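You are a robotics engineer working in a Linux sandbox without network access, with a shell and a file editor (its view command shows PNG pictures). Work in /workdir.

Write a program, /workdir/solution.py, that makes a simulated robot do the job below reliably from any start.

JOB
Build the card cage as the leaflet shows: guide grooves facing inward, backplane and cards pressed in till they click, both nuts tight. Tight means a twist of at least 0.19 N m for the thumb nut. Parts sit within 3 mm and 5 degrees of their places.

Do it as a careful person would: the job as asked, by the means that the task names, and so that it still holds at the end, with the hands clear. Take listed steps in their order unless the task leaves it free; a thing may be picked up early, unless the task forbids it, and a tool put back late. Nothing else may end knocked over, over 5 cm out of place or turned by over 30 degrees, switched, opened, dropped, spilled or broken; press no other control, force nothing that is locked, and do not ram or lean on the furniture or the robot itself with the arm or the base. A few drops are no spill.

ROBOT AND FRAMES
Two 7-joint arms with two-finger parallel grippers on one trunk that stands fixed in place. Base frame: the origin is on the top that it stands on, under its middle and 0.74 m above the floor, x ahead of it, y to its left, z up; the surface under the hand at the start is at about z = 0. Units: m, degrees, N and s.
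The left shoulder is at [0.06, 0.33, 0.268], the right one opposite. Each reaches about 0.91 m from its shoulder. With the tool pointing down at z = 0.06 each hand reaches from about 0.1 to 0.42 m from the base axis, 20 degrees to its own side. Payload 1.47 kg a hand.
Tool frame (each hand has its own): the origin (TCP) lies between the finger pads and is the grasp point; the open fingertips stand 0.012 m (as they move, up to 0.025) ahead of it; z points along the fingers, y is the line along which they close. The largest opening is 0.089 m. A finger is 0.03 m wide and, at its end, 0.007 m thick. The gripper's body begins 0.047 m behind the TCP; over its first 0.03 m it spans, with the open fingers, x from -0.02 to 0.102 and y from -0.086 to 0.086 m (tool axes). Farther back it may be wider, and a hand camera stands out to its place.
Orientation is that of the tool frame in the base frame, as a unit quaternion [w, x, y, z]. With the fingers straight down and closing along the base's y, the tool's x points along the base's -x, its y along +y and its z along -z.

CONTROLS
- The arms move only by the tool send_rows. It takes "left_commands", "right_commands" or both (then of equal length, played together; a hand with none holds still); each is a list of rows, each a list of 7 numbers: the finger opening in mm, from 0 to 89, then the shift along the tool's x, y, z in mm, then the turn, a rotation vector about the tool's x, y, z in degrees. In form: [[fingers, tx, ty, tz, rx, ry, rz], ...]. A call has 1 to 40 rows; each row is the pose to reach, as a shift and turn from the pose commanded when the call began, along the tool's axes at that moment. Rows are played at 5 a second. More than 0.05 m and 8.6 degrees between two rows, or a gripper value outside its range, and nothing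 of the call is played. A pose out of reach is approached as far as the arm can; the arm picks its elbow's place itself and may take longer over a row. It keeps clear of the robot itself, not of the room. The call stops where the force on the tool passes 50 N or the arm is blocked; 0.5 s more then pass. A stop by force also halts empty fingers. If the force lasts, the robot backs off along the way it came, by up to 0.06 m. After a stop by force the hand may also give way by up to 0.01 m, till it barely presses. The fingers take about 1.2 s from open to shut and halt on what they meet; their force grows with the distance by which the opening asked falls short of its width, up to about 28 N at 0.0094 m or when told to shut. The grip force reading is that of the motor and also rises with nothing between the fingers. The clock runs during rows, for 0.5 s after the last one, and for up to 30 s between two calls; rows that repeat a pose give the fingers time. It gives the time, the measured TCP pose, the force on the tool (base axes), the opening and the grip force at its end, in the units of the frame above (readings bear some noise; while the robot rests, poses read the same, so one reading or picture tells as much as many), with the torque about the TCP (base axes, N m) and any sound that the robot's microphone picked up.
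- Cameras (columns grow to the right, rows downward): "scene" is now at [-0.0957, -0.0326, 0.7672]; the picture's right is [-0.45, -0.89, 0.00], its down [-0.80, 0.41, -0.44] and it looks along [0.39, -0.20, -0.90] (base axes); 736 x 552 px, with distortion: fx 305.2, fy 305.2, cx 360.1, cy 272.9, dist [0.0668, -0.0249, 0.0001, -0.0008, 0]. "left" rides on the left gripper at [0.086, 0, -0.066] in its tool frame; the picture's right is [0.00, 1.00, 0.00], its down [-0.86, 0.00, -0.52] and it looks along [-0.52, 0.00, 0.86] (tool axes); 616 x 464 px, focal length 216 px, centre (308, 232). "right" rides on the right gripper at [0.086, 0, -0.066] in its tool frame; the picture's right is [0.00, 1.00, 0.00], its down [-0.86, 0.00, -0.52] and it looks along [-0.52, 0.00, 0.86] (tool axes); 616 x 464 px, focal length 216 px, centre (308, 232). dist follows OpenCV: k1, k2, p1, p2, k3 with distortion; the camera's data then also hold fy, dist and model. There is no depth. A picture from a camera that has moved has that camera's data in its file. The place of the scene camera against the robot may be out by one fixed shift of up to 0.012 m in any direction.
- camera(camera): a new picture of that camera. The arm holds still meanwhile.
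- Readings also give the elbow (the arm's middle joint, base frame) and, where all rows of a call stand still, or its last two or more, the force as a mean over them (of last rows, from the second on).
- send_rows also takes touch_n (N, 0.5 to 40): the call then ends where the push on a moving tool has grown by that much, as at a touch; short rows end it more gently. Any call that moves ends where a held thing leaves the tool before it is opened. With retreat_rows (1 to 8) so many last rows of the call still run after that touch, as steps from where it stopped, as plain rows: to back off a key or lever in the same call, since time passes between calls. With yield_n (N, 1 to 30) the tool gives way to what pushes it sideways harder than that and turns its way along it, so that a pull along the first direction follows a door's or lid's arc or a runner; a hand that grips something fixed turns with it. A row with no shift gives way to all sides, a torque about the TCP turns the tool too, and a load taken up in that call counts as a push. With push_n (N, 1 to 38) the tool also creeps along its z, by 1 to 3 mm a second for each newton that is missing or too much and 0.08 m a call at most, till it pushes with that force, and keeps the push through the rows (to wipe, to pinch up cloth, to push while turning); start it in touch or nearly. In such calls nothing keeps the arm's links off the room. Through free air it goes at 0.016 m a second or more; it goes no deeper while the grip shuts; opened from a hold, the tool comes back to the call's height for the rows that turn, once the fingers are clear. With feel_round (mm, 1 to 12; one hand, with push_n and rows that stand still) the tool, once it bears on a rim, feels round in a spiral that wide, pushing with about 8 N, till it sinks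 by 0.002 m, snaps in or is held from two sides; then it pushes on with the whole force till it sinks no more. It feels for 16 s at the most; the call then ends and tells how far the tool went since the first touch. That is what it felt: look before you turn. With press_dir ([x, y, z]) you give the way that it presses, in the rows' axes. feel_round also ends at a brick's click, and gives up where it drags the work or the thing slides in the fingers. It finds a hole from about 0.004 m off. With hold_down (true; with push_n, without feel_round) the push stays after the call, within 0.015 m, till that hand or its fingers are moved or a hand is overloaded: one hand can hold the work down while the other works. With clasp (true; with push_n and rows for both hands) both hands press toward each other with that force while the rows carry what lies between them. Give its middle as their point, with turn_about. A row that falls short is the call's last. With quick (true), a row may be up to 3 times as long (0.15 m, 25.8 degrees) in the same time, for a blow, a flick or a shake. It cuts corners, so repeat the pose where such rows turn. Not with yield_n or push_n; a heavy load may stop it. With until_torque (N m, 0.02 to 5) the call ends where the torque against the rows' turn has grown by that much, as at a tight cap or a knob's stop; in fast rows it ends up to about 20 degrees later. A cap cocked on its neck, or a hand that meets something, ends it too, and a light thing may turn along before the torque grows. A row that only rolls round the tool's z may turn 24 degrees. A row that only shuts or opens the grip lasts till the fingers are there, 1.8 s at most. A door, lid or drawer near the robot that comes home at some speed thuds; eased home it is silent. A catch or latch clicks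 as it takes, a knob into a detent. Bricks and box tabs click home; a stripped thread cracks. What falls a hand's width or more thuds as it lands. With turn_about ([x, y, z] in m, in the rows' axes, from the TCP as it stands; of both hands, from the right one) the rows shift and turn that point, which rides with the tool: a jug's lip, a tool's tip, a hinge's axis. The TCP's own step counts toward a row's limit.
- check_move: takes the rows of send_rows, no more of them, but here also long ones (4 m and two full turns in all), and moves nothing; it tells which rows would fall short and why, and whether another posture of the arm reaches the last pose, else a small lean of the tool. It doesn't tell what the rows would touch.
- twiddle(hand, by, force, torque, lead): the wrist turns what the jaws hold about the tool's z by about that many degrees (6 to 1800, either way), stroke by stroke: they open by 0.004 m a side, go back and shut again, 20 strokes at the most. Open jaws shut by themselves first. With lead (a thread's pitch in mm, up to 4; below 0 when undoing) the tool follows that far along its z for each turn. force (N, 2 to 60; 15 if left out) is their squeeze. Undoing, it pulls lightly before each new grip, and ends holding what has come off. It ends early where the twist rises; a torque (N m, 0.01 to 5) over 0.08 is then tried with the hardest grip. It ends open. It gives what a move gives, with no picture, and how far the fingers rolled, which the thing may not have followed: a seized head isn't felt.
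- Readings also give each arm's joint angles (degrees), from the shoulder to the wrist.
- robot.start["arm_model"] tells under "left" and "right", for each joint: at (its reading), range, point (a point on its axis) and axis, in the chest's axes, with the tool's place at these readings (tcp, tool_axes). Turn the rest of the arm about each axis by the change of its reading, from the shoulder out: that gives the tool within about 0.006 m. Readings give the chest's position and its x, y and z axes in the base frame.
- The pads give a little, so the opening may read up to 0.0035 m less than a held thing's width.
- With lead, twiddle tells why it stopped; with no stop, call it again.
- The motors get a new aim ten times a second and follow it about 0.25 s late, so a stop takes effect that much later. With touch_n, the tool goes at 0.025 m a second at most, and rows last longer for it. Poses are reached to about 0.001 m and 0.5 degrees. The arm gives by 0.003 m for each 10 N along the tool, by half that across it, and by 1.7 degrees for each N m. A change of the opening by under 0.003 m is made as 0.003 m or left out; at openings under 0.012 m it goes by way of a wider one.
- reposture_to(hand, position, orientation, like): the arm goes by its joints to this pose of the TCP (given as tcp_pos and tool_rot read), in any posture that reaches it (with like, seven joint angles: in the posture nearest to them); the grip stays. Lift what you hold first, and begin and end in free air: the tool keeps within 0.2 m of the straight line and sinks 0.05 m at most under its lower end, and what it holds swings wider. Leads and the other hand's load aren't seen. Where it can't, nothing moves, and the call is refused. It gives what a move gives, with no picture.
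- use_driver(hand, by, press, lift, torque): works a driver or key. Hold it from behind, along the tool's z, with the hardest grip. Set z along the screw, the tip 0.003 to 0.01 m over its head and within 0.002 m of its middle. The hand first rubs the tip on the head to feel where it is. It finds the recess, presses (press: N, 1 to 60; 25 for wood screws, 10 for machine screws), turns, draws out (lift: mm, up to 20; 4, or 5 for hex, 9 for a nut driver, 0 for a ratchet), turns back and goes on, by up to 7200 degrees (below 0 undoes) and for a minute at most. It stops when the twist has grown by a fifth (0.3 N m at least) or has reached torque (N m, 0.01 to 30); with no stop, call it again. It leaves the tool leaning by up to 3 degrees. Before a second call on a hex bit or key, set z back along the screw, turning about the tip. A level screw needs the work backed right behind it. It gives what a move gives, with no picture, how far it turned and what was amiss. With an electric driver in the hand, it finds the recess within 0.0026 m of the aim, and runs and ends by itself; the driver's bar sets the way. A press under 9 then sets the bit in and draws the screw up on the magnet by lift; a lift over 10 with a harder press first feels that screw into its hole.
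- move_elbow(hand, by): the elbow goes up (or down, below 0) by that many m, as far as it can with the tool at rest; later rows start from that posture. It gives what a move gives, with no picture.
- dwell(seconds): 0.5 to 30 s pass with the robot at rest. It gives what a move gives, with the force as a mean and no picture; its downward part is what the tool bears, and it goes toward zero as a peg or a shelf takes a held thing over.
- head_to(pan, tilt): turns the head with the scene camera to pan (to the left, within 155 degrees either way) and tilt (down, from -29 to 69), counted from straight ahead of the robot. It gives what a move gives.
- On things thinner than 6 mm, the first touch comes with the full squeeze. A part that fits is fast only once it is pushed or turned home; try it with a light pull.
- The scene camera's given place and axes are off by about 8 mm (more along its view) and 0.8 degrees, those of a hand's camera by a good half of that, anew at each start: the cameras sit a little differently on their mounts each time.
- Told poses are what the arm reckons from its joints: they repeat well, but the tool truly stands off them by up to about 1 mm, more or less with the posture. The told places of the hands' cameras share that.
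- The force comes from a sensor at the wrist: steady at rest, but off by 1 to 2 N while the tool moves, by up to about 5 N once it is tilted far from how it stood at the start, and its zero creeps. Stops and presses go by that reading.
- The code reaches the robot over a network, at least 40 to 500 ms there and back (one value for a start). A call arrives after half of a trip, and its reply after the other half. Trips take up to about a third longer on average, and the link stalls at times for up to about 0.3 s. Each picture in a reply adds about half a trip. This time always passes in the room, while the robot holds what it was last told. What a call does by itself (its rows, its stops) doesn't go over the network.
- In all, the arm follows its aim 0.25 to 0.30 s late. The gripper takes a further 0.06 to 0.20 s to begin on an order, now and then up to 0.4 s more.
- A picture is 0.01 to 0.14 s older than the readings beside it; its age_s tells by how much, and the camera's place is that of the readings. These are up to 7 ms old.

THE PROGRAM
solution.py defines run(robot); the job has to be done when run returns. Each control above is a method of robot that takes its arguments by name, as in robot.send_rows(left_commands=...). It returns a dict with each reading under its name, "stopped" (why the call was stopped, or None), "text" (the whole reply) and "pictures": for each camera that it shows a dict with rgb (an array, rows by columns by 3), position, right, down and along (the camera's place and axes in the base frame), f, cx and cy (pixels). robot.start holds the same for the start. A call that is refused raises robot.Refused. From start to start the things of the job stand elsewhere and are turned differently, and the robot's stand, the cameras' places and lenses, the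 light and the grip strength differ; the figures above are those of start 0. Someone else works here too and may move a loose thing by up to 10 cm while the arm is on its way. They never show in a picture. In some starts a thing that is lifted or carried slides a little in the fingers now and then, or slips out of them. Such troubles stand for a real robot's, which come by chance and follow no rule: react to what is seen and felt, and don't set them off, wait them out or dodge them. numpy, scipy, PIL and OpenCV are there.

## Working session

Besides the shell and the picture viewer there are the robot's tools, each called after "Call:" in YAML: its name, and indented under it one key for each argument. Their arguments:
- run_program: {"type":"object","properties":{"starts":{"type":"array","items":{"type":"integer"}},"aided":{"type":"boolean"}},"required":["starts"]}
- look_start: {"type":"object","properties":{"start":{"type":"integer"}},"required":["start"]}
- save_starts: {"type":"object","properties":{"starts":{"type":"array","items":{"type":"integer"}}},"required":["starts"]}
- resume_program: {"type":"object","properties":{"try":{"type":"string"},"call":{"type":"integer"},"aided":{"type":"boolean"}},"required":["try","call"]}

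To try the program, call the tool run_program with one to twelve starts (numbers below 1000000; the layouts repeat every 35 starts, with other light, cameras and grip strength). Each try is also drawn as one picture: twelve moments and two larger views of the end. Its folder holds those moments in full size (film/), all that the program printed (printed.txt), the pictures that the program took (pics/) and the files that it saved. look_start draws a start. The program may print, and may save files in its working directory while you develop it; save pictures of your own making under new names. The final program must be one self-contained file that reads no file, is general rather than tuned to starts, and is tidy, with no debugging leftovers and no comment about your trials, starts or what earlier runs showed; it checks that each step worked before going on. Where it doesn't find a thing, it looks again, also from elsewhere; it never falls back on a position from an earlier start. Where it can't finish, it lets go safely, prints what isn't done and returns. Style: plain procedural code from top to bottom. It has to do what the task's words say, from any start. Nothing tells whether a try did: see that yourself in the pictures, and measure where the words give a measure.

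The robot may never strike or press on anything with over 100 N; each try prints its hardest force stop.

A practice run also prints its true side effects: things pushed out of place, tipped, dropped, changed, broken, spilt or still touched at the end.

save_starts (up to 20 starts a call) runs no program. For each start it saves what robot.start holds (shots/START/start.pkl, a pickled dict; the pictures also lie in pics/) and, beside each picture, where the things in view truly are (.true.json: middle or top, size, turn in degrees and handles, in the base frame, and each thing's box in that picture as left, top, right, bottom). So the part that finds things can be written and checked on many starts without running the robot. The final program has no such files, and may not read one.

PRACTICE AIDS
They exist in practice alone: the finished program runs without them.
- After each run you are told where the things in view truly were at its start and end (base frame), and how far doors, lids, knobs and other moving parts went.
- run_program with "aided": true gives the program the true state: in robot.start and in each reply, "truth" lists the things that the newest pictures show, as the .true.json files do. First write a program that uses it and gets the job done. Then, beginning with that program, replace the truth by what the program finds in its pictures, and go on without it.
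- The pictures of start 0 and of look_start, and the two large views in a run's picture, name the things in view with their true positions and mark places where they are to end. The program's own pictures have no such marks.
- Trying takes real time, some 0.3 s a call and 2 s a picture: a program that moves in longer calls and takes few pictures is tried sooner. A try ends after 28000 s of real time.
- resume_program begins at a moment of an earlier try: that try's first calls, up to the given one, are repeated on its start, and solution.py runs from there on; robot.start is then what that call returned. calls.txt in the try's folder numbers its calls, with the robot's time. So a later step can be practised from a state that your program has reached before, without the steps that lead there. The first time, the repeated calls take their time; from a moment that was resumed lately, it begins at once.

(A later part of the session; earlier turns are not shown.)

```bash
cd /workdir; python3 -c "
import cv2,numpy as np,json
for k in range(3):
    ims=[]
    for s in range(k*12,k*12+12):
        if s<35:
            im=cv2.imread(f'shots/{s}/pics/000_scene.png'); sh=im.shape
            im=cv2.resize(im,(490,368),interpolation=cv2.INTER_AREA); cv2.putText(im,f'{s} {sh[1]}x{sh[0]}',(5,25),0,0.8,(0,0,255),2)
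        else: im=np.zeros((368,490,3),np.uint8)
        ims.append(im)
    cv2.imwrite(f'pics/m{k}.png',np.vstack([np.hstack(ims[i:i+4]) for i in (0,4,8)]))
for s in range(35):
    print(s,[(c,{k:v for k,v in json.load(open(f'shots/{s}/pics/000_{c}.json')).items() if k in('f','cx','cy','dist','model')}) for c in ('scene','left','right')])
"; cat shots/2/pics/000_scene.json
```

```text
0 [('scene', {'f': 305.2, 'cx': 360.1, 'cy': 272.9, 'dist': [0.0668, -0.0249, 0.0001, -0.0008, 0], 'model': 'radial'}), ('left', {'f': 216.1, 'cx': 308.0, 'cy': 232.0}), ('right', {'f': 216.1, 'cx': 308.0, 'cy': 232.0})]
1 [('scene', {'f': 346.9, 'cx': 360.1, 'cy': 272.9, 'dist': [0.0668, -0.0249, 0.0001, -0.0008, 0], 'model': 'radial'}), ('left', {'f': 216.1, 'cx': 308.0, 'cy': 232.0}), ('right', {'f': 216.1, 'cx': 308.0, 'cy': 232.0})]
2 [('scene', {'f': 289.1, 'cx': 360.1, 'cy': 272.9, 'dist': [0.0668, -0.0249, 0.0001, -0.0008, 0], 'model': 'radial'}), ('left', {'f': 216.1, 'cx': 308.0, 'cy': 232.0}), ('right', {'f': 216.1, 'cx': 308.0, 'cy': 232.0})]
3 [('scene', {'f': 344.4, 'cx': 360.1, 'cy': 272.9, 'dist': [0.0668, -0.0249, 0.0001, -0.0008, 0], 'model': 'radial'}), ('left', {'f': 216.1, 'cx': 308.0, 'cy': 232.0}), ('right', {'f': 216.1, 'cx': 308.0, 'cy': 232.0})]
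4 [('scene', {'f': 308.6, 'cx': 360.1, 'cy': 272.9, 'dist': [0.0668, -0.0249, 0.0001, -0.0008, 0], 'model': 'radial'}), ('left', {'f': 216.1, 'cx': 308.0, 'cy': 232.0}), ('right', {'f': 216.1, 'cx': 308.0, 'cy': 232.0})]
5 [('scene', {'f': 298.0, 'cx': 360.1, 'cy': 272.9, 'dist': [0.0668, -0.0249, 0.0001, -0.0008, 0], 'model': 'radial'}), ('left', {'f': 216.1, 'cx': 308.0, 'cy': 232.0}), ('right', {'f': 216.1, 'cx': 308.0, 'cy': 232.0})]
6 [('scene', {'f': 320.2, 'cx': 360.1, 'cy': 272.9, 'dist': [0.0668, -0.0249, 0.0001, -0.0008, 0], 'model': 'radial'}), ('left', {'f': 216.1, 'cx': 308.0, 'cy': 232.0}), ('right', {'f': 216.1, 'cx': 308.0, 'cy': 232.0})]
7 [('scene', {'f': 325.2, 'cx': 360.1, 'cy': 272.9, 'dist': [0.0668, -0.0249, 0.0001, -0.0008, 0], 'model': 'radial'}), ('left', {'f': 216.1, 'cx': 308.0, 'cy': 232.0}), ('right', {'f': 216.1, 'cx': 308.0, 'cy': 232.0})]
8 [('scene', {'f': 307.0, 'cx': 360.1, 'cy': 272.9, 'dist': [0.0668, -0.0249, 0.0001, -0.0008, 0], 'model': 'radial'}), ('left', {'f': 216.1, 'cx': 308.0, 'cy': 232.0}), ('right', {'f': 216.1, 'cx': 308.0, 'cy': 232.0})]
9 [('scene', {'f': 316.8, 'cx': 360.1, 'cy': 272.9, 'dist': [0.0668, -0.0249, 0.0001, -0.0008, 0], 'model': 'radial'}), ('left', {'f': 216.1, 'cx': 308.0, 'cy': 232.0}), ('right', {'f': 216.1, 'cx': 308.0, 'cy': 232.0})]
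10 [('scene', {'f': 323.3, 'cx': 360.1, 'cy': 272.9, 'dist': [0.0668, -0.0249, 0.0001, -0.0008, 0], 'model': 'radial'}), ('left', {'f': 216.1, 'cx': 308.0, 'cy': 232.0}), ('right', {'f': 216.1, 'cx': 308.0, 'cy': 232.0})]
11 [('scene', {'f': 312.6, 'cx': 360.1, 'cy': 272.9, 'dist': [0.0668, -0.0249, 0.0001, -0.0008, 0], 'model': 'radial'}), ('left', {'f': 216.1, 'cx': 308.0, 'cy': 232.0}), ('right', {'f': 216.1, 'cx': 308.0, 'cy': 232.0})]
12 [('scene', {'f': 348.9, 'cx': 360.1, 'cy': 272.9, 'dist': [0.0668, -0.0249, 0.0001, -0.0008, 0], 'model': 'radial'}), ('left', {'f': 216.1, 'cx': 308.0, 'cy': 232.0}), ('right', {'f': 216.1, 'cx': 308.0, 'cy': 232.0})]
13 [('scene', {'f': 346.2, 'cx': 360.1, 'cy': 272.9, 'dist': [0.0668, -0.0249, 0.0001, -0.0008, 0], 'model': 'radial'}), ('left', {'f': 216.1, 'cx': 308.0, 'cy': 232.0}), ('right', {'f': 216.1, 'cx': 308.0, 'cy': 232.0})]
14 [('scene', {'f': 358.8, 'cx': 360.1, 'cy': 272.9, 'dist': [0.0668, -0.0249, 0.0001, -0.0008, 0], 'model': 'radial'}), ('left', {'f': 216.1, 'cx': 308.0, 'cy': 232.0}), ('right', {'f': 216.1, 'cx': 308.0, 'cy': 232.0})]
15 [('scene', {'f': 365.8, 'cx': 360.1, 'cy': 272.9, 'dist': [0.0668, -0.0249, 0.0001, -0.0008, 0], 'model': 'radial'}), ('left', {'f': 216.1, 'cx': 308.0, 'cy': 232.0}), ('right', {'f': 216.1, 'cx': 308.0, 'cy': 232.0})]
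16 [('scene', {'f': 367.5, 'cx': 360.1, 'cy': 272.9, 'dist': [0.0668, -0.0249, 0.0001, -0.0008, 0], 'model': 'radial'}), ('left', {'f': 216.1, 'cx': 308.0, 'cy': 232.0}), ('right', {'f': 216.1, 'cx': 308.0, 'cy': 232.0})]
17 [('scene', {'f': 315.2, 'cx': 360.1, 'cy': 272.9, 'dist': [0.0668, -0.0249, 0.0001, -0.0008, 0], 'model': 'radial'}), ('left', {'f': 216.1, 'cx': 308.0, 'cy': 232.0}), ('right', {'f': 216.1, 'cx': 308.0, 'cy': 232.0})]
18 [('scene', {'f': 272.8, 'cx': 360.1, 'cy': 272.9, 'dist': [0.0668, -0.0249, 0.0001, -0.0008, 0], 'model': 'radial'}), ('left', {'f': 216.1, 'cx': 308.0, 'cy': 232.0}), ('right', {'f': 216.1, 'cx': 308.0, 'cy': 232.0})]
19 [('scene', {'f': 311.3, 'cx': 360.1, 'cy': 272.9, 'dist': [0.0668, -0.0249, 0.0001, -0.0008, 0], 'model': 'radial'}), ('left', {'f': 216.1, 'cx': 308.0, 'cy': 232.0}), ('right', {'f': 216.1, 'cx': 308.0, 'cy': 232.0})]
20 [('scene', {'f': 275.2, 'cx': 360.1, 'cy': 272.9, 'dist': [0.0668, -0.0249, 0.0001, -0.0008, 0], 'model': 'radial'}), ('left', {'f': 216.1, 'cx': 308.0, 'cy': 232.0}), ('right', {'f': 216.1, 'cx': 308.0, 'cy': 232.0})]
21 [('scene', {'f': 359.7, 'cx': 360.1, 'cy': 272.9, 'dist': [0.0668, -0.0249, 0.0001, -0.0008, 0], 'model': 'radial'}), ('left', {'f': 216.1, 'cx': 308.0, 'cy': 232.0}), ('right', {'f': 216.1, 'cx': 308.0, 'cy': 232.0})]
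22 [('scene', {'f': 323.9, 'cx': 360.1, 'cy': 272.9, 'dist': [0.0668, -0.0249, 0.0001, -0.0008, 0], 'model': 'radial'}), ('left', {'f': 216.1, 'cx': 308.0, 'cy': 232.0}), ('right', {'f': 216.1, 'cx': 308.0, 'cy': 232.0})]
23 [('scene', {'f': 321.6, 'cx': 360.1, 'cy': 272.9, 'dist': [0.0668, -0.0249, 0.0001, -0.0008, 0], 'model': 'radial'}), ('left', {'f': 216.1, 'cx': 308.0, 'cy': 232.0}), ('right', {'f': 216.1, 'cx': 308.0, 'cy': 232.0})]
24 [('scene', {'f': 294.6, 'cx': 360.1, 'cy': 272.9, 'dist': [0.0668, -0.0249, 0.0001, -0.0008, 0], 'model': 'radial'}), ('left', {'f': 216.1, 'cx': 308.0, 'cy': 232.0}), ('right', {'f': 216.1, 'cx': 308.0, 'cy': 232.0})]
25 [('scene', {'f': 293.0, 'cx': 360.1, 'cy': 272.9, 'dist': [0.0668, -0.0249, 0.0001, -0.0008, 0], 'model': 'radial'}), ('left', {'f': 216.1, 'cx': 308.0, 'cy': 232.0}), ('right', {'f': 216.1, 'cx': 308.0, 'cy': 232.0})]
26 [('scene', {'f': 316.7, 'cx': 360.1, 'cy': 272.9, 'dist': [0.0668, -0.0249, 0.0001, -0.0008, 0], 'model': 'radial'}), ('left', {'f': 216.1, 'cx': 308.0, 'cy': 232.0}), ('right', {'f': 216.1, 'cx': 308.0, 'cy': 232.0})]
27 [('scene', {'f': 315.4, 'cx': 360.1, 'cy': 272.9, 'dist': [0.0668, -0.0249, 0.0001, -0.0008, 0], 'model': 'radial'}), ('left', {'f': 216.1, 'cx': 308.0, 'cy': 232.0}), ('right', {'f': 216.1, 'cx': 308.0, 'cy': 232.0})]
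28 [('scene', {'f': 368.0, 'cx': 360.1, 'cy': 272.9, 'dist': [0.0668, -0.0249, 0.0001, -0.0008, 0], 'model': 'radial'}), ('left', {'f': 216.1, 'cx': 308.0, 'cy': 232.0}), ('right', {'f': 216.1, 'cx': 308.0, 'cy': 232.0})]
29 [('scene', {'f': 296.9, 'cx': 360.1, 'cy': 272.9, 'dist': [0.0668, -0.0249, 0.0001, -0.0008, 0], 'model': 'radial'}), ('left', {'f': 216.1, 'cx': 308.0, 'cy': 232.0}), ('right', {'f': 216.1, 'cx': 308.0, 'cy': 232.0})]
30 [('scene', {'f': 277.1, 'cx': 360.1, 'cy': 272.9, 'dist': [0.0668, -0.0249, 0.0001, -0.0008, 0], 'model': 'radial'}), ('left', {'f': 216.1, 'cx': 308.0, 'cy': 232.0}), ('right', {'f': 216.1, 'cx': 308.0, 'cy': 232.0})]
31 [('scene', {'f': 271.7, 'cx': 360.1, 'cy': 272.9, 'dist': [0.0668, -0.0249, 0.0001, -0.0008, 0], 'model': 'radial'}), ('left', {'f': 216.1, 'cx': 308.0, 'cy': 232.0}), ('right', {'f': 216.1, 'cx': 308.0, 'cy': 232.0})]
32 [('scene', {'f': 287.1, 'cx': 360.1, 'cy': 272.9, 'dist': [0.0668, -0.0249, 0.0001, -0.0008, 0], 'model': 'radial'}), ('left', {'f': 216.1, 'cx': 308.0, 'cy': 232.0}), ('right', {'f': 216.1, 'cx': 308.0, 'cy': 232.0})]
33 [('scene', {'f': 287.9, 'cx': 360.1, 'cy': 272.9, 'dist': [0.0668, -0.0249, 0.0001, -0.0008, 0], 'model': 'radial'}), ('left', {'f': 216.1, 'cx': 308.0, 'cy': 232.0}), ('right', {'f': 216.1, 'cx': 308.0, 'cy': 232.0})]
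34 [('scene', {'f': 286.6, 'cx': 360.1, 'cy': 272.9, 'dist': [0.0668, -0.0249, 0.0001, -0.0008, 0], 'model': 'radial'}), ('left', {'f': 216.1, 'cx': 308.0, 'cy': 232.0}), ('right', {'f': 216.1, 'cx': 308.0, 'cy': 232.0})]
{"position": [-3.7648, -7.1976, 1.2979], "right": [0.9971, 0.0765, 0.0], "down": [0.0136, -0.1771, -0.9841], "along": [-0.0753, 0.9812, -0.1777], "f": 289.1, "cx": 360.1, "cy": 272.9, "fy": 289.1, "dist": [0.0668, -0.0249, 0.0001, -0.0008, 0], "model": "radial", "age_s": 0.108}
```

View /workdir/pics/m0.png

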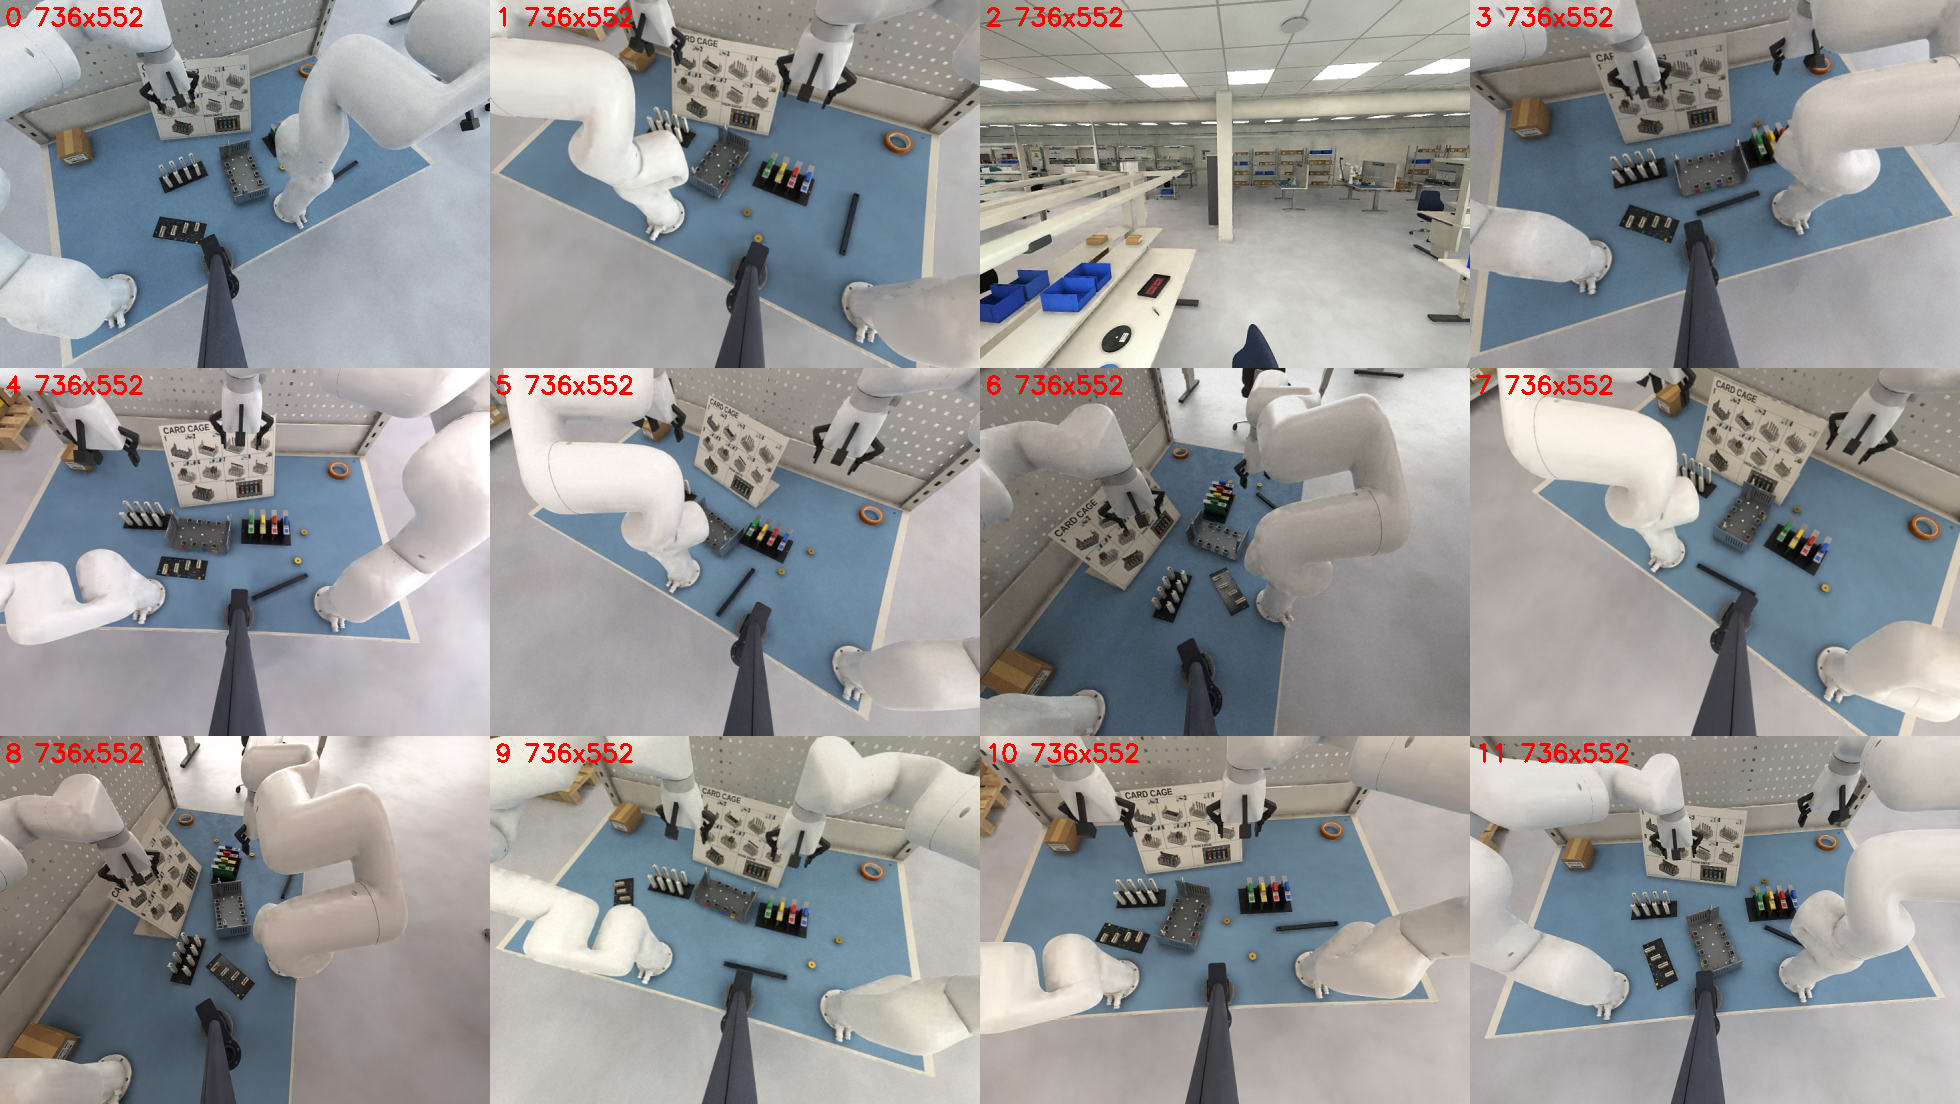

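View /workdir/pics/m1.png

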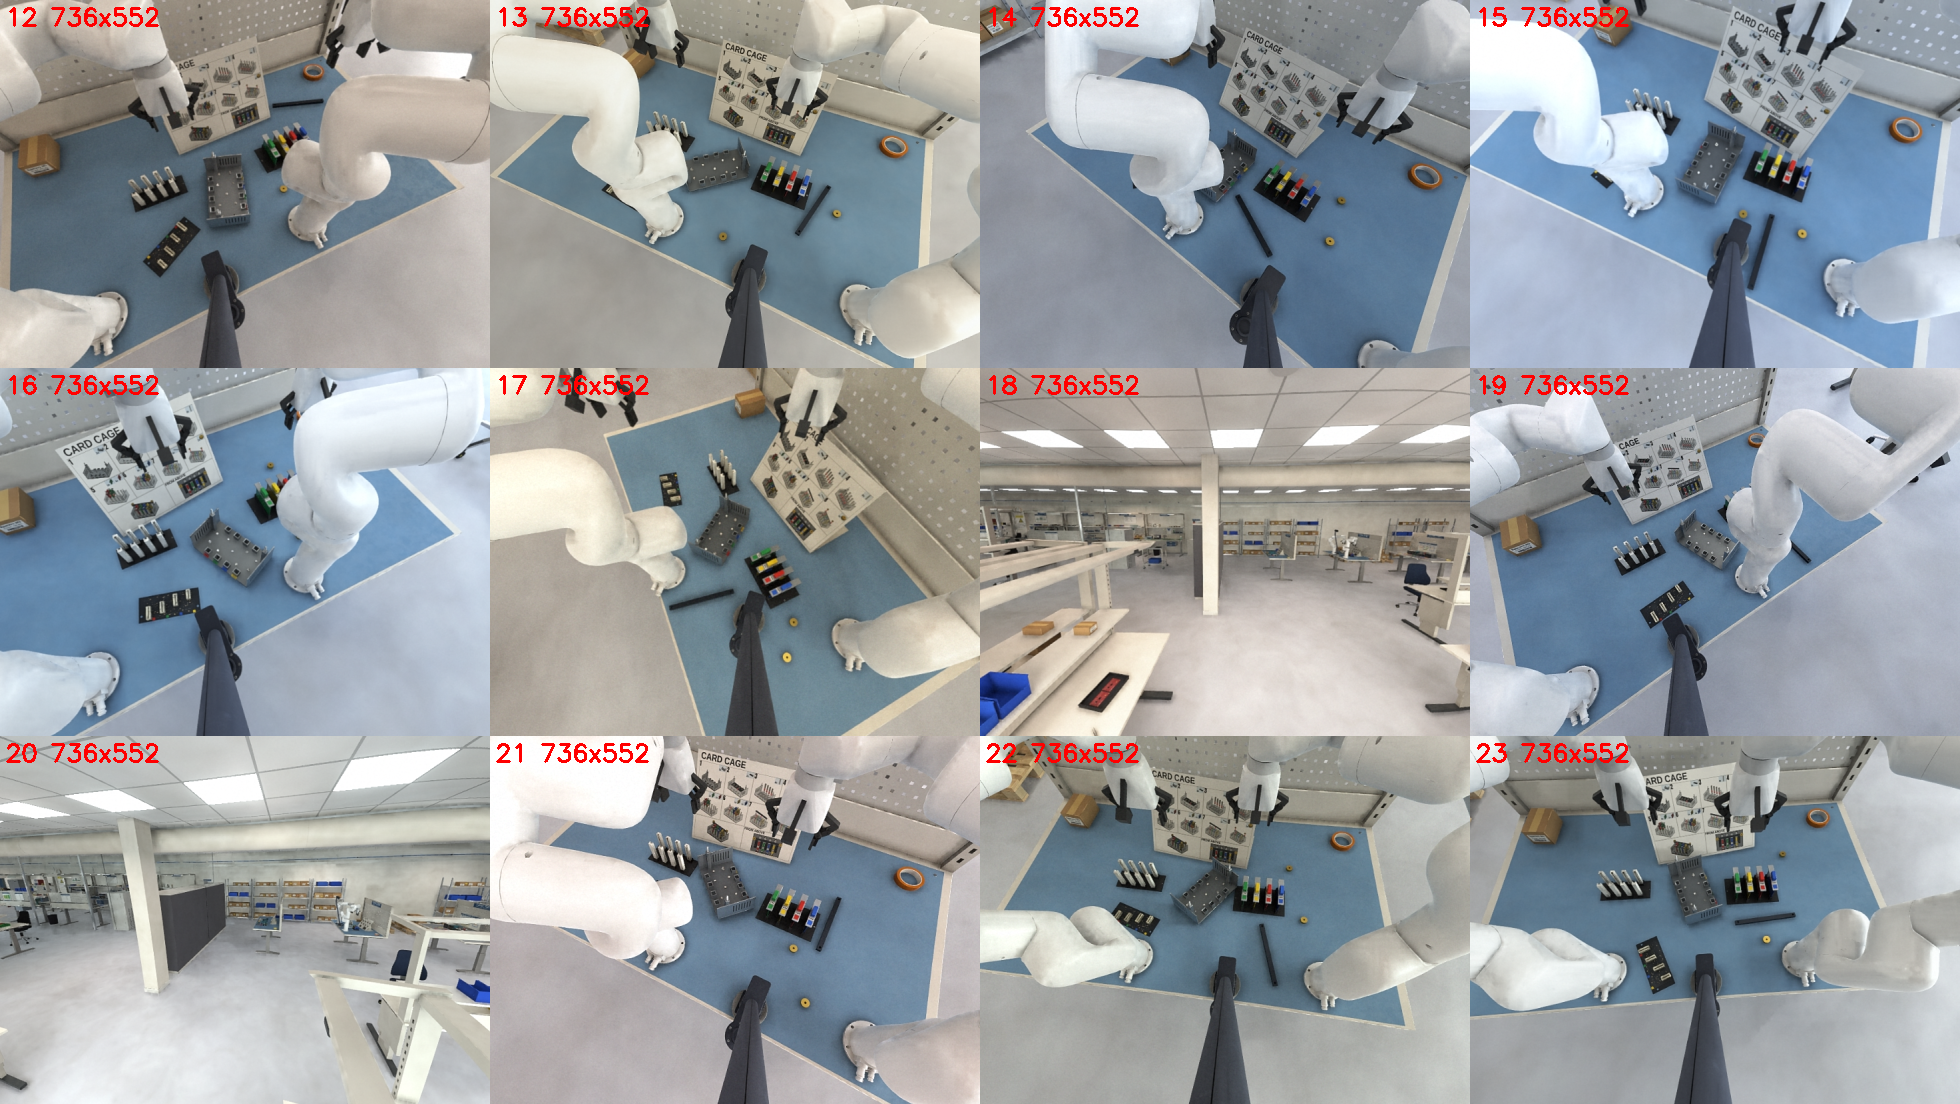

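View /workdir/pics/m2.png

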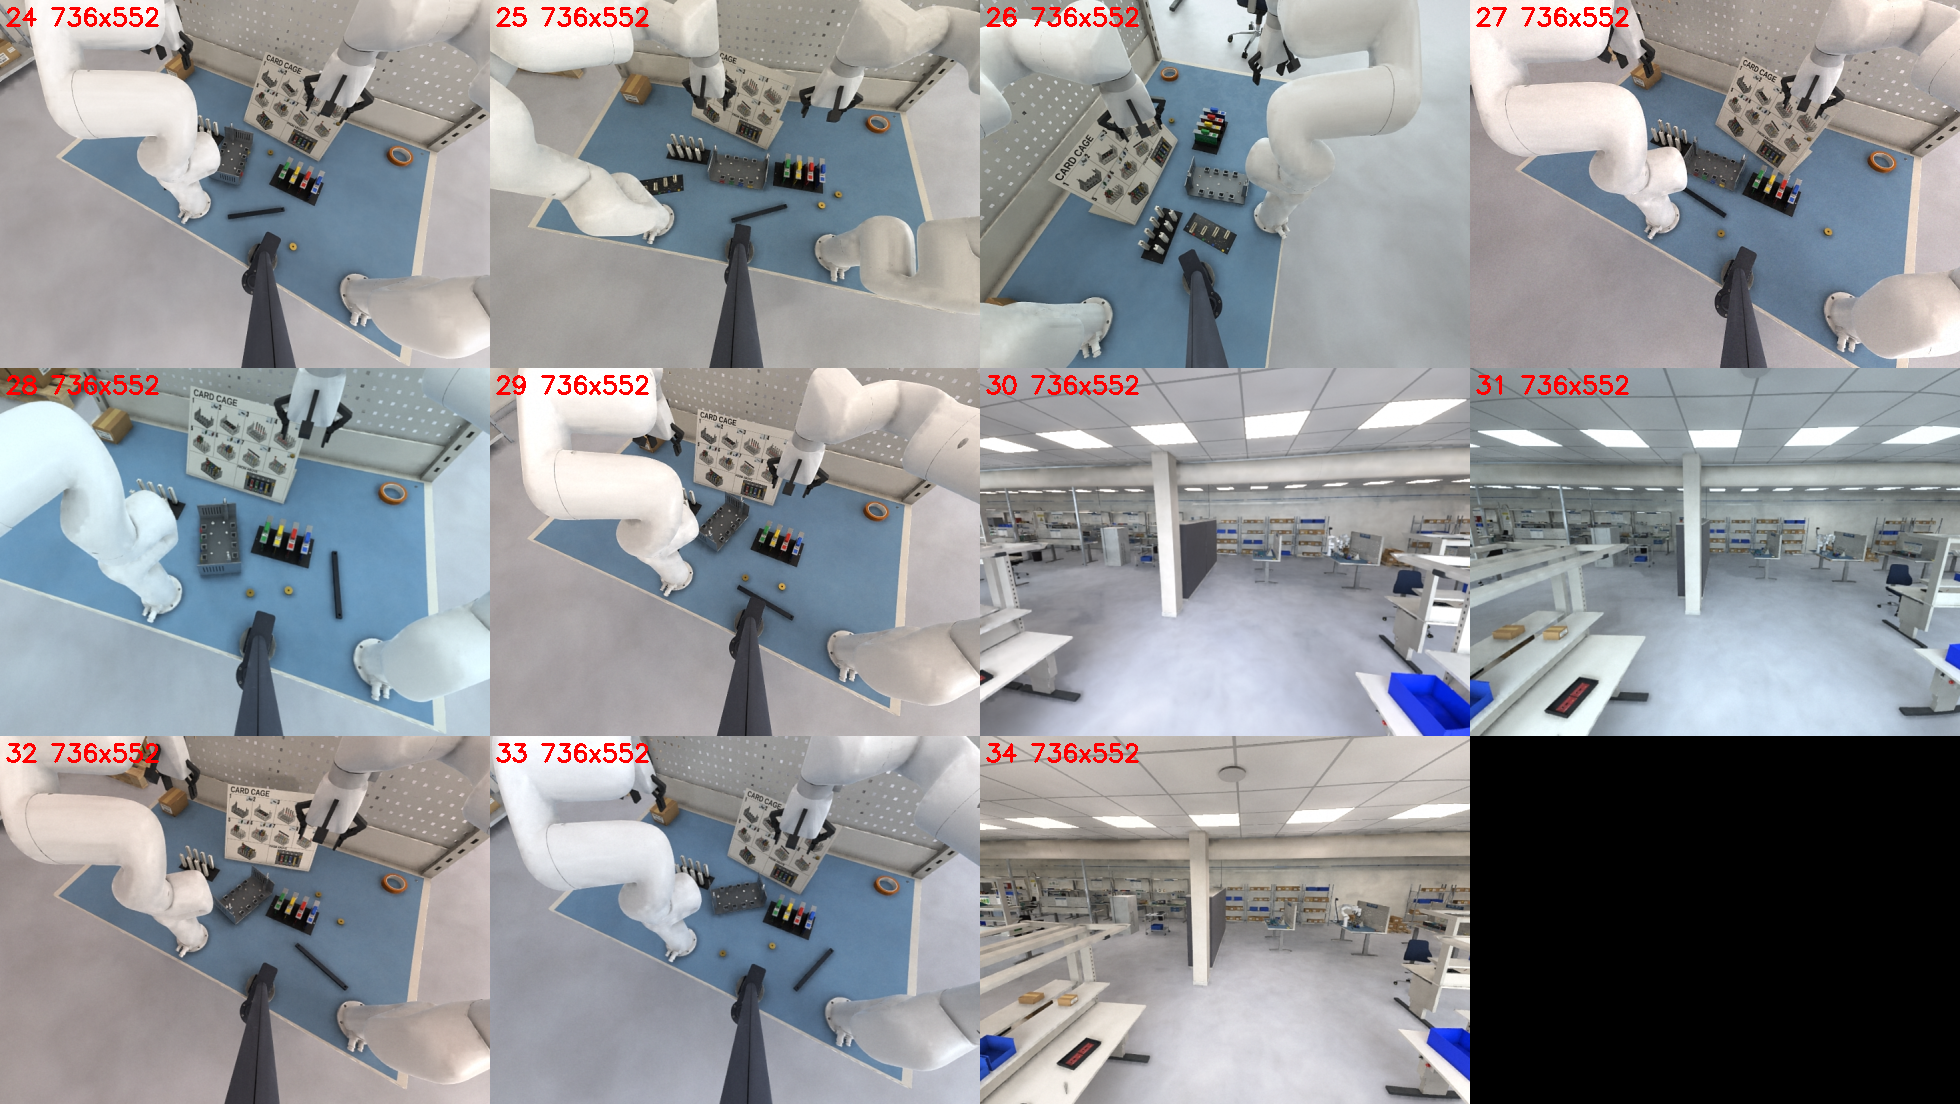

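```bash
cd /workdir; mkdir -p dev; cat > dev/lib0.py <<'E'
import numpy as np, cv2, json, pickle
from scipy.spatial.transform import Rotation as Rot, Slerp

S = {}

def quat_R(q):
    return Rot.from_quat([q[1], q[2], q[3], q[0]]).as_matrix()

def down(yaw, pitch=0.0, roll=0.0):
    """tool pointing down; yaw = heading of the camera's look direction (-x tool)."""
    R0 = np.diag([-1.0, 1.0, -1.0])
    return Rot.from_euler('z', yaw, degrees=True).as_matrix() @ R0 @ Rot.from_euler('y', pitch, degrees=True).as_matrix() @ Rot.from_euler('x', roll, degrees=True).as_matrix()

def init(robot):
    S['robot'] = robot
    S['last'] = robot.start
    S['cmd'] = {h: (np.array(robot.start[h + '_tcp_pos']), quat_R(robot.start[h + '_tool_rot'])) for h in ('left', 'right')}
    S['gap'] = {'left': 89, 'right': 89}
    S['n'] = 0

def meas(h):
    r = S['last']
    return np.array(r[h + '_tcp_pos']), quat_R(r[h + '_tool_rot'])

def rows_for(h, poses, gap):
    p0, R0 = S['cmd'][h]
    return [[gap, *(R0.T @ (p - p0) * 1000), *np.degrees(Rot.from_matrix(R0.T @ R).as_rotvec())] for p, R in poses]

def goto(h, p, R=None, gap=None, step=0.04, astep=8.0, verbose=True, **kw):
    p = np.array(p, float)
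    p0, R0 = S['cmd'][h]
    R = R0 if R is None else R
    gap = S['gap'][h] if gap is None else gap
    S['gap'][h] = gap
    rv = Rot.from_matrix(R0.T @ R).as_rotvec()
    n = int(max(1, np.ceil(np.linalg.norm(p - p0) / step), np.ceil(np.degrees(np.linalg.norm(rv)) / astep)))
    poses = [(p0 + (p - p0) * k / n, R0 @ Rot.from_rotvec(rv * k / n).as_matrix()) for k in range(1, n + 1)]
    while poses:
        part, poses = poses[:40], poses[40:]
        r = S['robot'].send_rows(**{h + '_commands': [[float(x) for x in row] for row in rows_for(h, part, gap)]}, **kw)
        S['last'] = r
        S['cmd'][h] = part[-1]
        if r['stopped']:
            S['cmd'][h] = meas(h)
            break
    pm, Rm = meas(h)
    if verbose:
        print('goto', h, p.round(4), 'err mm', ((pm - p) * 1000).round(1), 'deg', np.degrees(Rot.from_matrix(Rm @ R.T).as_rotvec()).round(2), 'stop', r['stopped'], 'F', r[h + '_wrist_force'], 'q', r[h + '_joint angles'], 't', r['time_s'])
    return r

def snap(h, name):
    r = S['robot'].camera(camera=h)
    pic = r['pictures'][h]
    d = dict(pic); d['tcp'] = meas(h) if h != 'scene' else None; d['truth'] = r.get('truth')
    pickle.dump(d, open(f'v_{name}.pkl', 'wb'))
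    cv2.imwrite(f'v_{name}.png', pic['rgb'][:, :, ::-1])
    return r
E
cat > dev/ex1.py <<'E'

def run(robot):
    init(robot)
    print({k: type(v) for k, v in robot.start.items()})
    print([m for m in dir(robot) if not m.startswith('_')])
    print(robot.start.get('truth'))
    h = 'left'
    r = goto(h, [0.40, -0.16, 0.29], down(0))
    print(r['text']); print(r.keys(), r['pictures'].keys())
    # leaflet: camera turned the right way up
    r = goto(h, [0.42, -0.17, 0.25], down(0, 0)); r = snap(h, 'leaf0'); print(r['text'], r.keys())
    for i, (x, y, z, pt) in enumerate([(0.44, -0.17, 0.22, -10), (0.47, -0.10, 0.23, -15), (0.47, -0.24, 0.23, -15), (0.44, -0.24, 0.13, -10), (0.44, -0.12, 0.14, -10)]):
        goto(h, [x, y, z], down(0, pt)); snap(h, f'leaf{i+1}')
    goto(h, [0.38, -0.1, 0.25], down(0))
    goto(h, [0.40, -0.005, 0.16], down(0)); snap(h, 'guides0')
    goto(h, [0.42, -0.025, 0.115], down(0)); snap(h, 'guides1')
    goto(h, [0.33, -0.025, 0.115], down(0)); snap(h, 'guides2')
    goto(h, [0.33, -0.23, 0.20], down(0)); snap(h, 'cage0')
    goto(h, [0.30, -0.235, 0.15], down(-9)); snap(h, 'cage1')
    goto(h, [0.27, -0.16, 0.15], down(-60)); snap(h, 'cage2')
    goto(h, [0.266, -0.231, 0.15], down(-99)); snap(h, 'cage3')
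    goto(h, [0.266, -0.231, 0.07], down(-99), gap=10); snap(h, 'cage4')
    goto(h, [0.266, -0.231, 0.2], down(-99), gap=89)
    goto(h, [0.22, 0.05, 0.2], down(-36))
    goto(h, [0.21, 0.053, 0.09], down(-36)); snap(h, 'bp0')
    goto(h, [0.19, 0.065, 0.04], down(-36)); snap(h, 'bp1')
    goto(h, [0.30, 0.15, 0.3], down(0))
    h = 'right'
    goto(h, [0.25, -0.65, 0.27], down(0))
    goto(h, [0.38, -0.50, 0.18], down(0)); snap(h, 'cards0')
    goto(h, [0.33, -0.50, 0.13], down(0)); snap(h, 'cards1')
    goto(h, [0.345, -0.60, 0.15], down(70)); snap(h, 'cards2')
    goto(h, [0.345, -0.64, 0.13], down(90)); snap(h, 'cards3')
    goto(h, [0.345, -0.42, 0.15], down(-45)); snap(h, 'cards4')
    goto(h, [0.2, -0.60, 0.2], down(-45))
    goto(h, [0.12, -0.60, 0.1], down(-90)); snap(h, 'bar0')
    goto(h, [0.194, -0.52, 0.04], down(-90)); snap(h, 'nut0')
    goto(h, [0.2, -0.60, 0.25], down(-45))
E
cat dev/lib0.py dev/ex1.py > solution.py; python3 - <<'E'
import sys; sys.path.insert(0,'/workdir/dev')
from lib0 import *
R=down(0,-15); print(R@np.array([-0.52,0,0.86]), R[:,2])
E
```

```text
[ 0.72486581  0.         -0.69611031] [ 0.25881905  0.         -0.96592583]
```

```bash
cd /workdir; python3 - <<'E'
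import json,numpy as np
# leaflet corners of start 0 by triangulating scene and left pictures
def ray(c,u,v):
    d=json.load(open(f'shots/0/pics/000_{c}.json'))
    r=np.array(d['along'])+np.array(d['right'])*(u-d['cx'])/d['f']+np.array(d['down'])*(v-d['cy'])/d['f']
    return np.array(d['position']),r/np.linalg.norm(r)
def tri(rs):
    A=sum(np.eye(3)-np.outer(d,d) for p,d in rs); b=sum((np.eye(3)-np.outer(d,d))@p for p,d in rs); return np.linalg.solve(A,b)
for u,v in [(132,171),(362,237)]:
    p,d=ray('left',u,v); print(p-d*p[2]/d[2])
print(tri([ray('left',357,428),ray('scene',206,95)]))
E
```

```text
[ 0.46657464 -0.37664199  0.        ]
[5.96376864e-01 2.04748963e-02 5.55111512e-17]
[ 0.81157887 -0.0146852   0.22960871]
```

```bash
cd /workdir; python3 - <<'E'
s=open('dev/ex1.py').read()
a=s.index("    for i, (x, y, z, pt)"); b=s.index("    goto(h, [0.38, -0.1, 0.25]")
s=s[:a]+"""    c, sn = np.cos(np.radians(-18)), np.sin(np.radians(-18))
    for i, (u, v, z, pt) in enumerate([(0.06, 0, 0.26, -30), (0.10, 0.11, 0.24, -30), (0.10, -0.10, 0.24, -30), (0.04, -0.10, 0.16, -30), (0.04, 0.10, 0.16, -30), (0.04, 0.0, 0.16, -30), (0.10, 0, 0.24, -30)]):
        goto(h, [0.531 + c * u - sn * v, -0.178 + sn * u + c * v, z], down(-18, pt)); snap(h, f'leaf{i+1}')
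"""+s[b:]
open('dev/ex1.py','w').write(s)
E
cat dev/lib0.py dev/ex1.py > solution.py
```

```text
(no output)
```

Call:
run_program:
  starts: [0]
  aided: true

```text
start 0: the program ran to its end; ended at 70 s after 58 calls; force stops 0; side effects: none; picture: runs/004_start0/film.png
truly, at the start (base frame, m): cage chassis middle [0.266, -0.231, 0.064], turned -9.0 degrees; card guide middle [0.349, 0.055, 0.048], turned 90.0 degrees; card guide middle [0.349, 0.015, 0.048], turned 90.0 degrees; card guide middle [0.349, -0.025, 0.048], turned 90.0 degrees; card guide middle [0.349, -0.065, 0.048], turned 90.0 degrees; card guide middle [0.401, 0.055, 0.048], turned -90.0 degrees; card guide middle [0.401, 0.015, 0.048], turned -90.0 degrees; card guide middle [0.401, -0.025, 0.048], turned -90.0 degrees; card guide middle [0.401, -0.065, 0.048], turned -90.0 degrees; hold-down bar middle [0.09, -0.587, 0.006], turned 98.0 degrees; backplane middle [0.167, 0.083, 0.008], turned -126.0 degrees; green card middle [0.345, -0.434, 0.053], turned -90.0 degrees; blue card middle [0.345, -0.566, 0.053], turned -90.0 degrees; yellow card middle [0.345, -0.478, 0.053], turned -90.0 degrees; thumb nut middle [0.223, -0.399, 0.007], turned 77.0 degrees; thumb nut middle [0.194, -0.501, 0.007], turned -46.0 degrees
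truly, at the end (base frame, m): cage chassis middle [0.266, -0.231, 0.064], turned -9.0 degrees; card guide middle [0.349, 0.055, 0.048], turned 90.0 degrees; card guide middle [0.349, 0.015, 0.048], turned 90.0 degrees; card guide middle [0.349, -0.025, 0.048], turned 90.0 degrees; card guide middle [0.349, -0.065, 0.048], turned 90.0 degrees; card guide middle [0.401, 0.055, 0.048], turned -90.0 degrees; card guide middle [0.401, 0.015, 0.048], turned -90.0 degrees; card guide middle [0.401, -0.025, 0.048], turned -90.0 degrees; card guide middle [0.401, -0.065, 0.048], turned -90.0 degrees; hold-down bar middle [0.09, -0.587, 0.006], turned 98.0 degrees; backplane middle [0.167, 0.083, 0.008], turned -126.0 degrees; red card middle [0.345, -0.522, 0.053], turned -90.0 degrees; green card middle [0.345, -0.434, 0.053], turned -90.0 degrees; blue card middle [0.345, -0.566, 0.053], turned -90.0 degrees; yellow card middle [0.345, -0.478, 0.053], turned -90.0 degrees; thumb nut middle [0.223, -0.399, 0.007], turned 77.0 degrees
[9.3, 68.2, 80.0, 100.8, -70.0, 76.8, -173.1] t 37.5
goto left [ 0.266 -0.231  0.2  ] err mm [14.  45.6 -1.2] deg [-0.35 -0.3   0.08] stop None F [0.3, 0.1, -0.4] q [8.9, 64.2, 94.0, 93.6, -64.3, 91.7, -175.1] t 39.2
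goto left [0.22 0.05 0.2 ] err mm [13.6 46.  -2.1] deg [ 0.   -0.36  0.11] stop None F [0.4, -0.2, -0.2] q [-53.2, 70.8, 125.1, 148.0, -50.9, 90.5, -114.8] t 41.5
goto left [0.21  0.053 0.09 ] err mm [14.  45.5 -1.3] deg [ 0.11 -0.04 -0.11] stop None F [0.6, 0.1, 0.2] q [-54.0, 70.4, 106.3, 158.3, -67.8, 77.7, -111.4] t 42.9
goto left [0.19  0.065 0.04 ] err mm [13.7 44.8 -2. ] deg [ 0.07 -0.14 -0.11] stop None F [0.2, -0.1, -0.2] q [-53.9, 68.8, 96.0, 163.5, -78.2, 71.4, -107.4] t 44.2
goto left [0.3  0.15 0.3 ] err mm [13.8 45.4 -0.4] deg [-0.23 -0.11  0.  ] stop None F [0.2, -0.6, 0.0] q [-73.0, 69.1, 136.5, 134.1, -41.5, 103.5, -103.6] t 46.8
goto right [ 0.25 -0.65  0.27] err mm [ 0.   0.4 -0.6] deg [-0.11  0.11  0.  ] stop None F [0.3, 0.2, 0.2] q [-76.4, -21.1, 15.0, 130.3, 5.6, 70.2, 115.7] t 48.6
goto right [ 0.38 -0.5   0.18] err mm [-0.3  0.5 -0.5] deg [-0.11  0.11  0.  ] stop None F [0.2, 0.4, 0.4] q [-65.9, -21.5, 36.2, 142.6, 15.0, 56.0, 139.8] t 50.5
goto right [ 0.33 -0.5   0.13] err mm [-0.3 -0.4 -0.4] deg [ 0.   -0.11  0.  ] stop None F [0.0, 0.2, 0.2] q [-64.4, -24.7, 32.9, 154.9, 18.0, 47.6, 133.7] t 51.9
goto right [ 0.345 -0.6    0.15 ] err mm [ 0.  -0.1 -0.3] deg [0.03 0.16 0.21] stop None F [-0.1, 0.2, 0.1] q [-61.6, -8.8, 17.9, 139.8, 3.5, 48.8, 63.7] t 54.6
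goto right [ 0.345 -0.64   0.13 ] err mm [ 0.1 -0.4 -0.5] deg [0.08 0.24 0.08] stop None F [0.2, 0.1, 0.0] q [-62.1, -0.9, 14.7, 135.4, 0.2, 45.7, 42.3] t 56.2
goto right [ 0.345 -0.42   0.15 ] err mm [ 0.1 -0.1 -0.2] deg [-0.11  0.04 -0.03] stop None F [0.4, 0.5, 0.1] q [-72.2, -45.4, 52.8, 154.5, 39.2, 63.4, 175.4] t 60.6
goto right [ 0.2 -0.6  0.2] err mm [ 1.5  0.5 -0.6] deg [ 0.11 -0.04 -0.03] stop None F [0.0, 0.5, 0.2] q [-95.7, -36.4, 30.1, 149.9, 19.4, 64.1, 145.5] t 63.6
goto right [ 0.12 -0.6   0.1 ] err mm [1. 1. 0.] deg [-0.    0.16  0.08] stop None F [0.1, 0.5, 0.3] q [-113.4, -32.8, 40.7, 164.0, 29.2, 46.0, 171.1] t 65.5
goto right [ 0.194 -0.52   0.04 ] err mm [-31.7 -33.1  24.7] deg [0.08 0.08 0.08] stop None F [-0.2, 0.3, 0.2] q [-108.0, -37.9, 53.8, 170.1, 45.1, 44.5, 173.4] t 67.8
goto right [ 0.2  -0.6   0.25] err mm [-31.7 -33.6  24.9] deg [-0.02  0.26 -0.18] stop None F [0.0, 0.0, 0.1] q [-112.1, -37.5, 32.8, 136.5, 19.5, 77.1, 135.6] t 70.2
```

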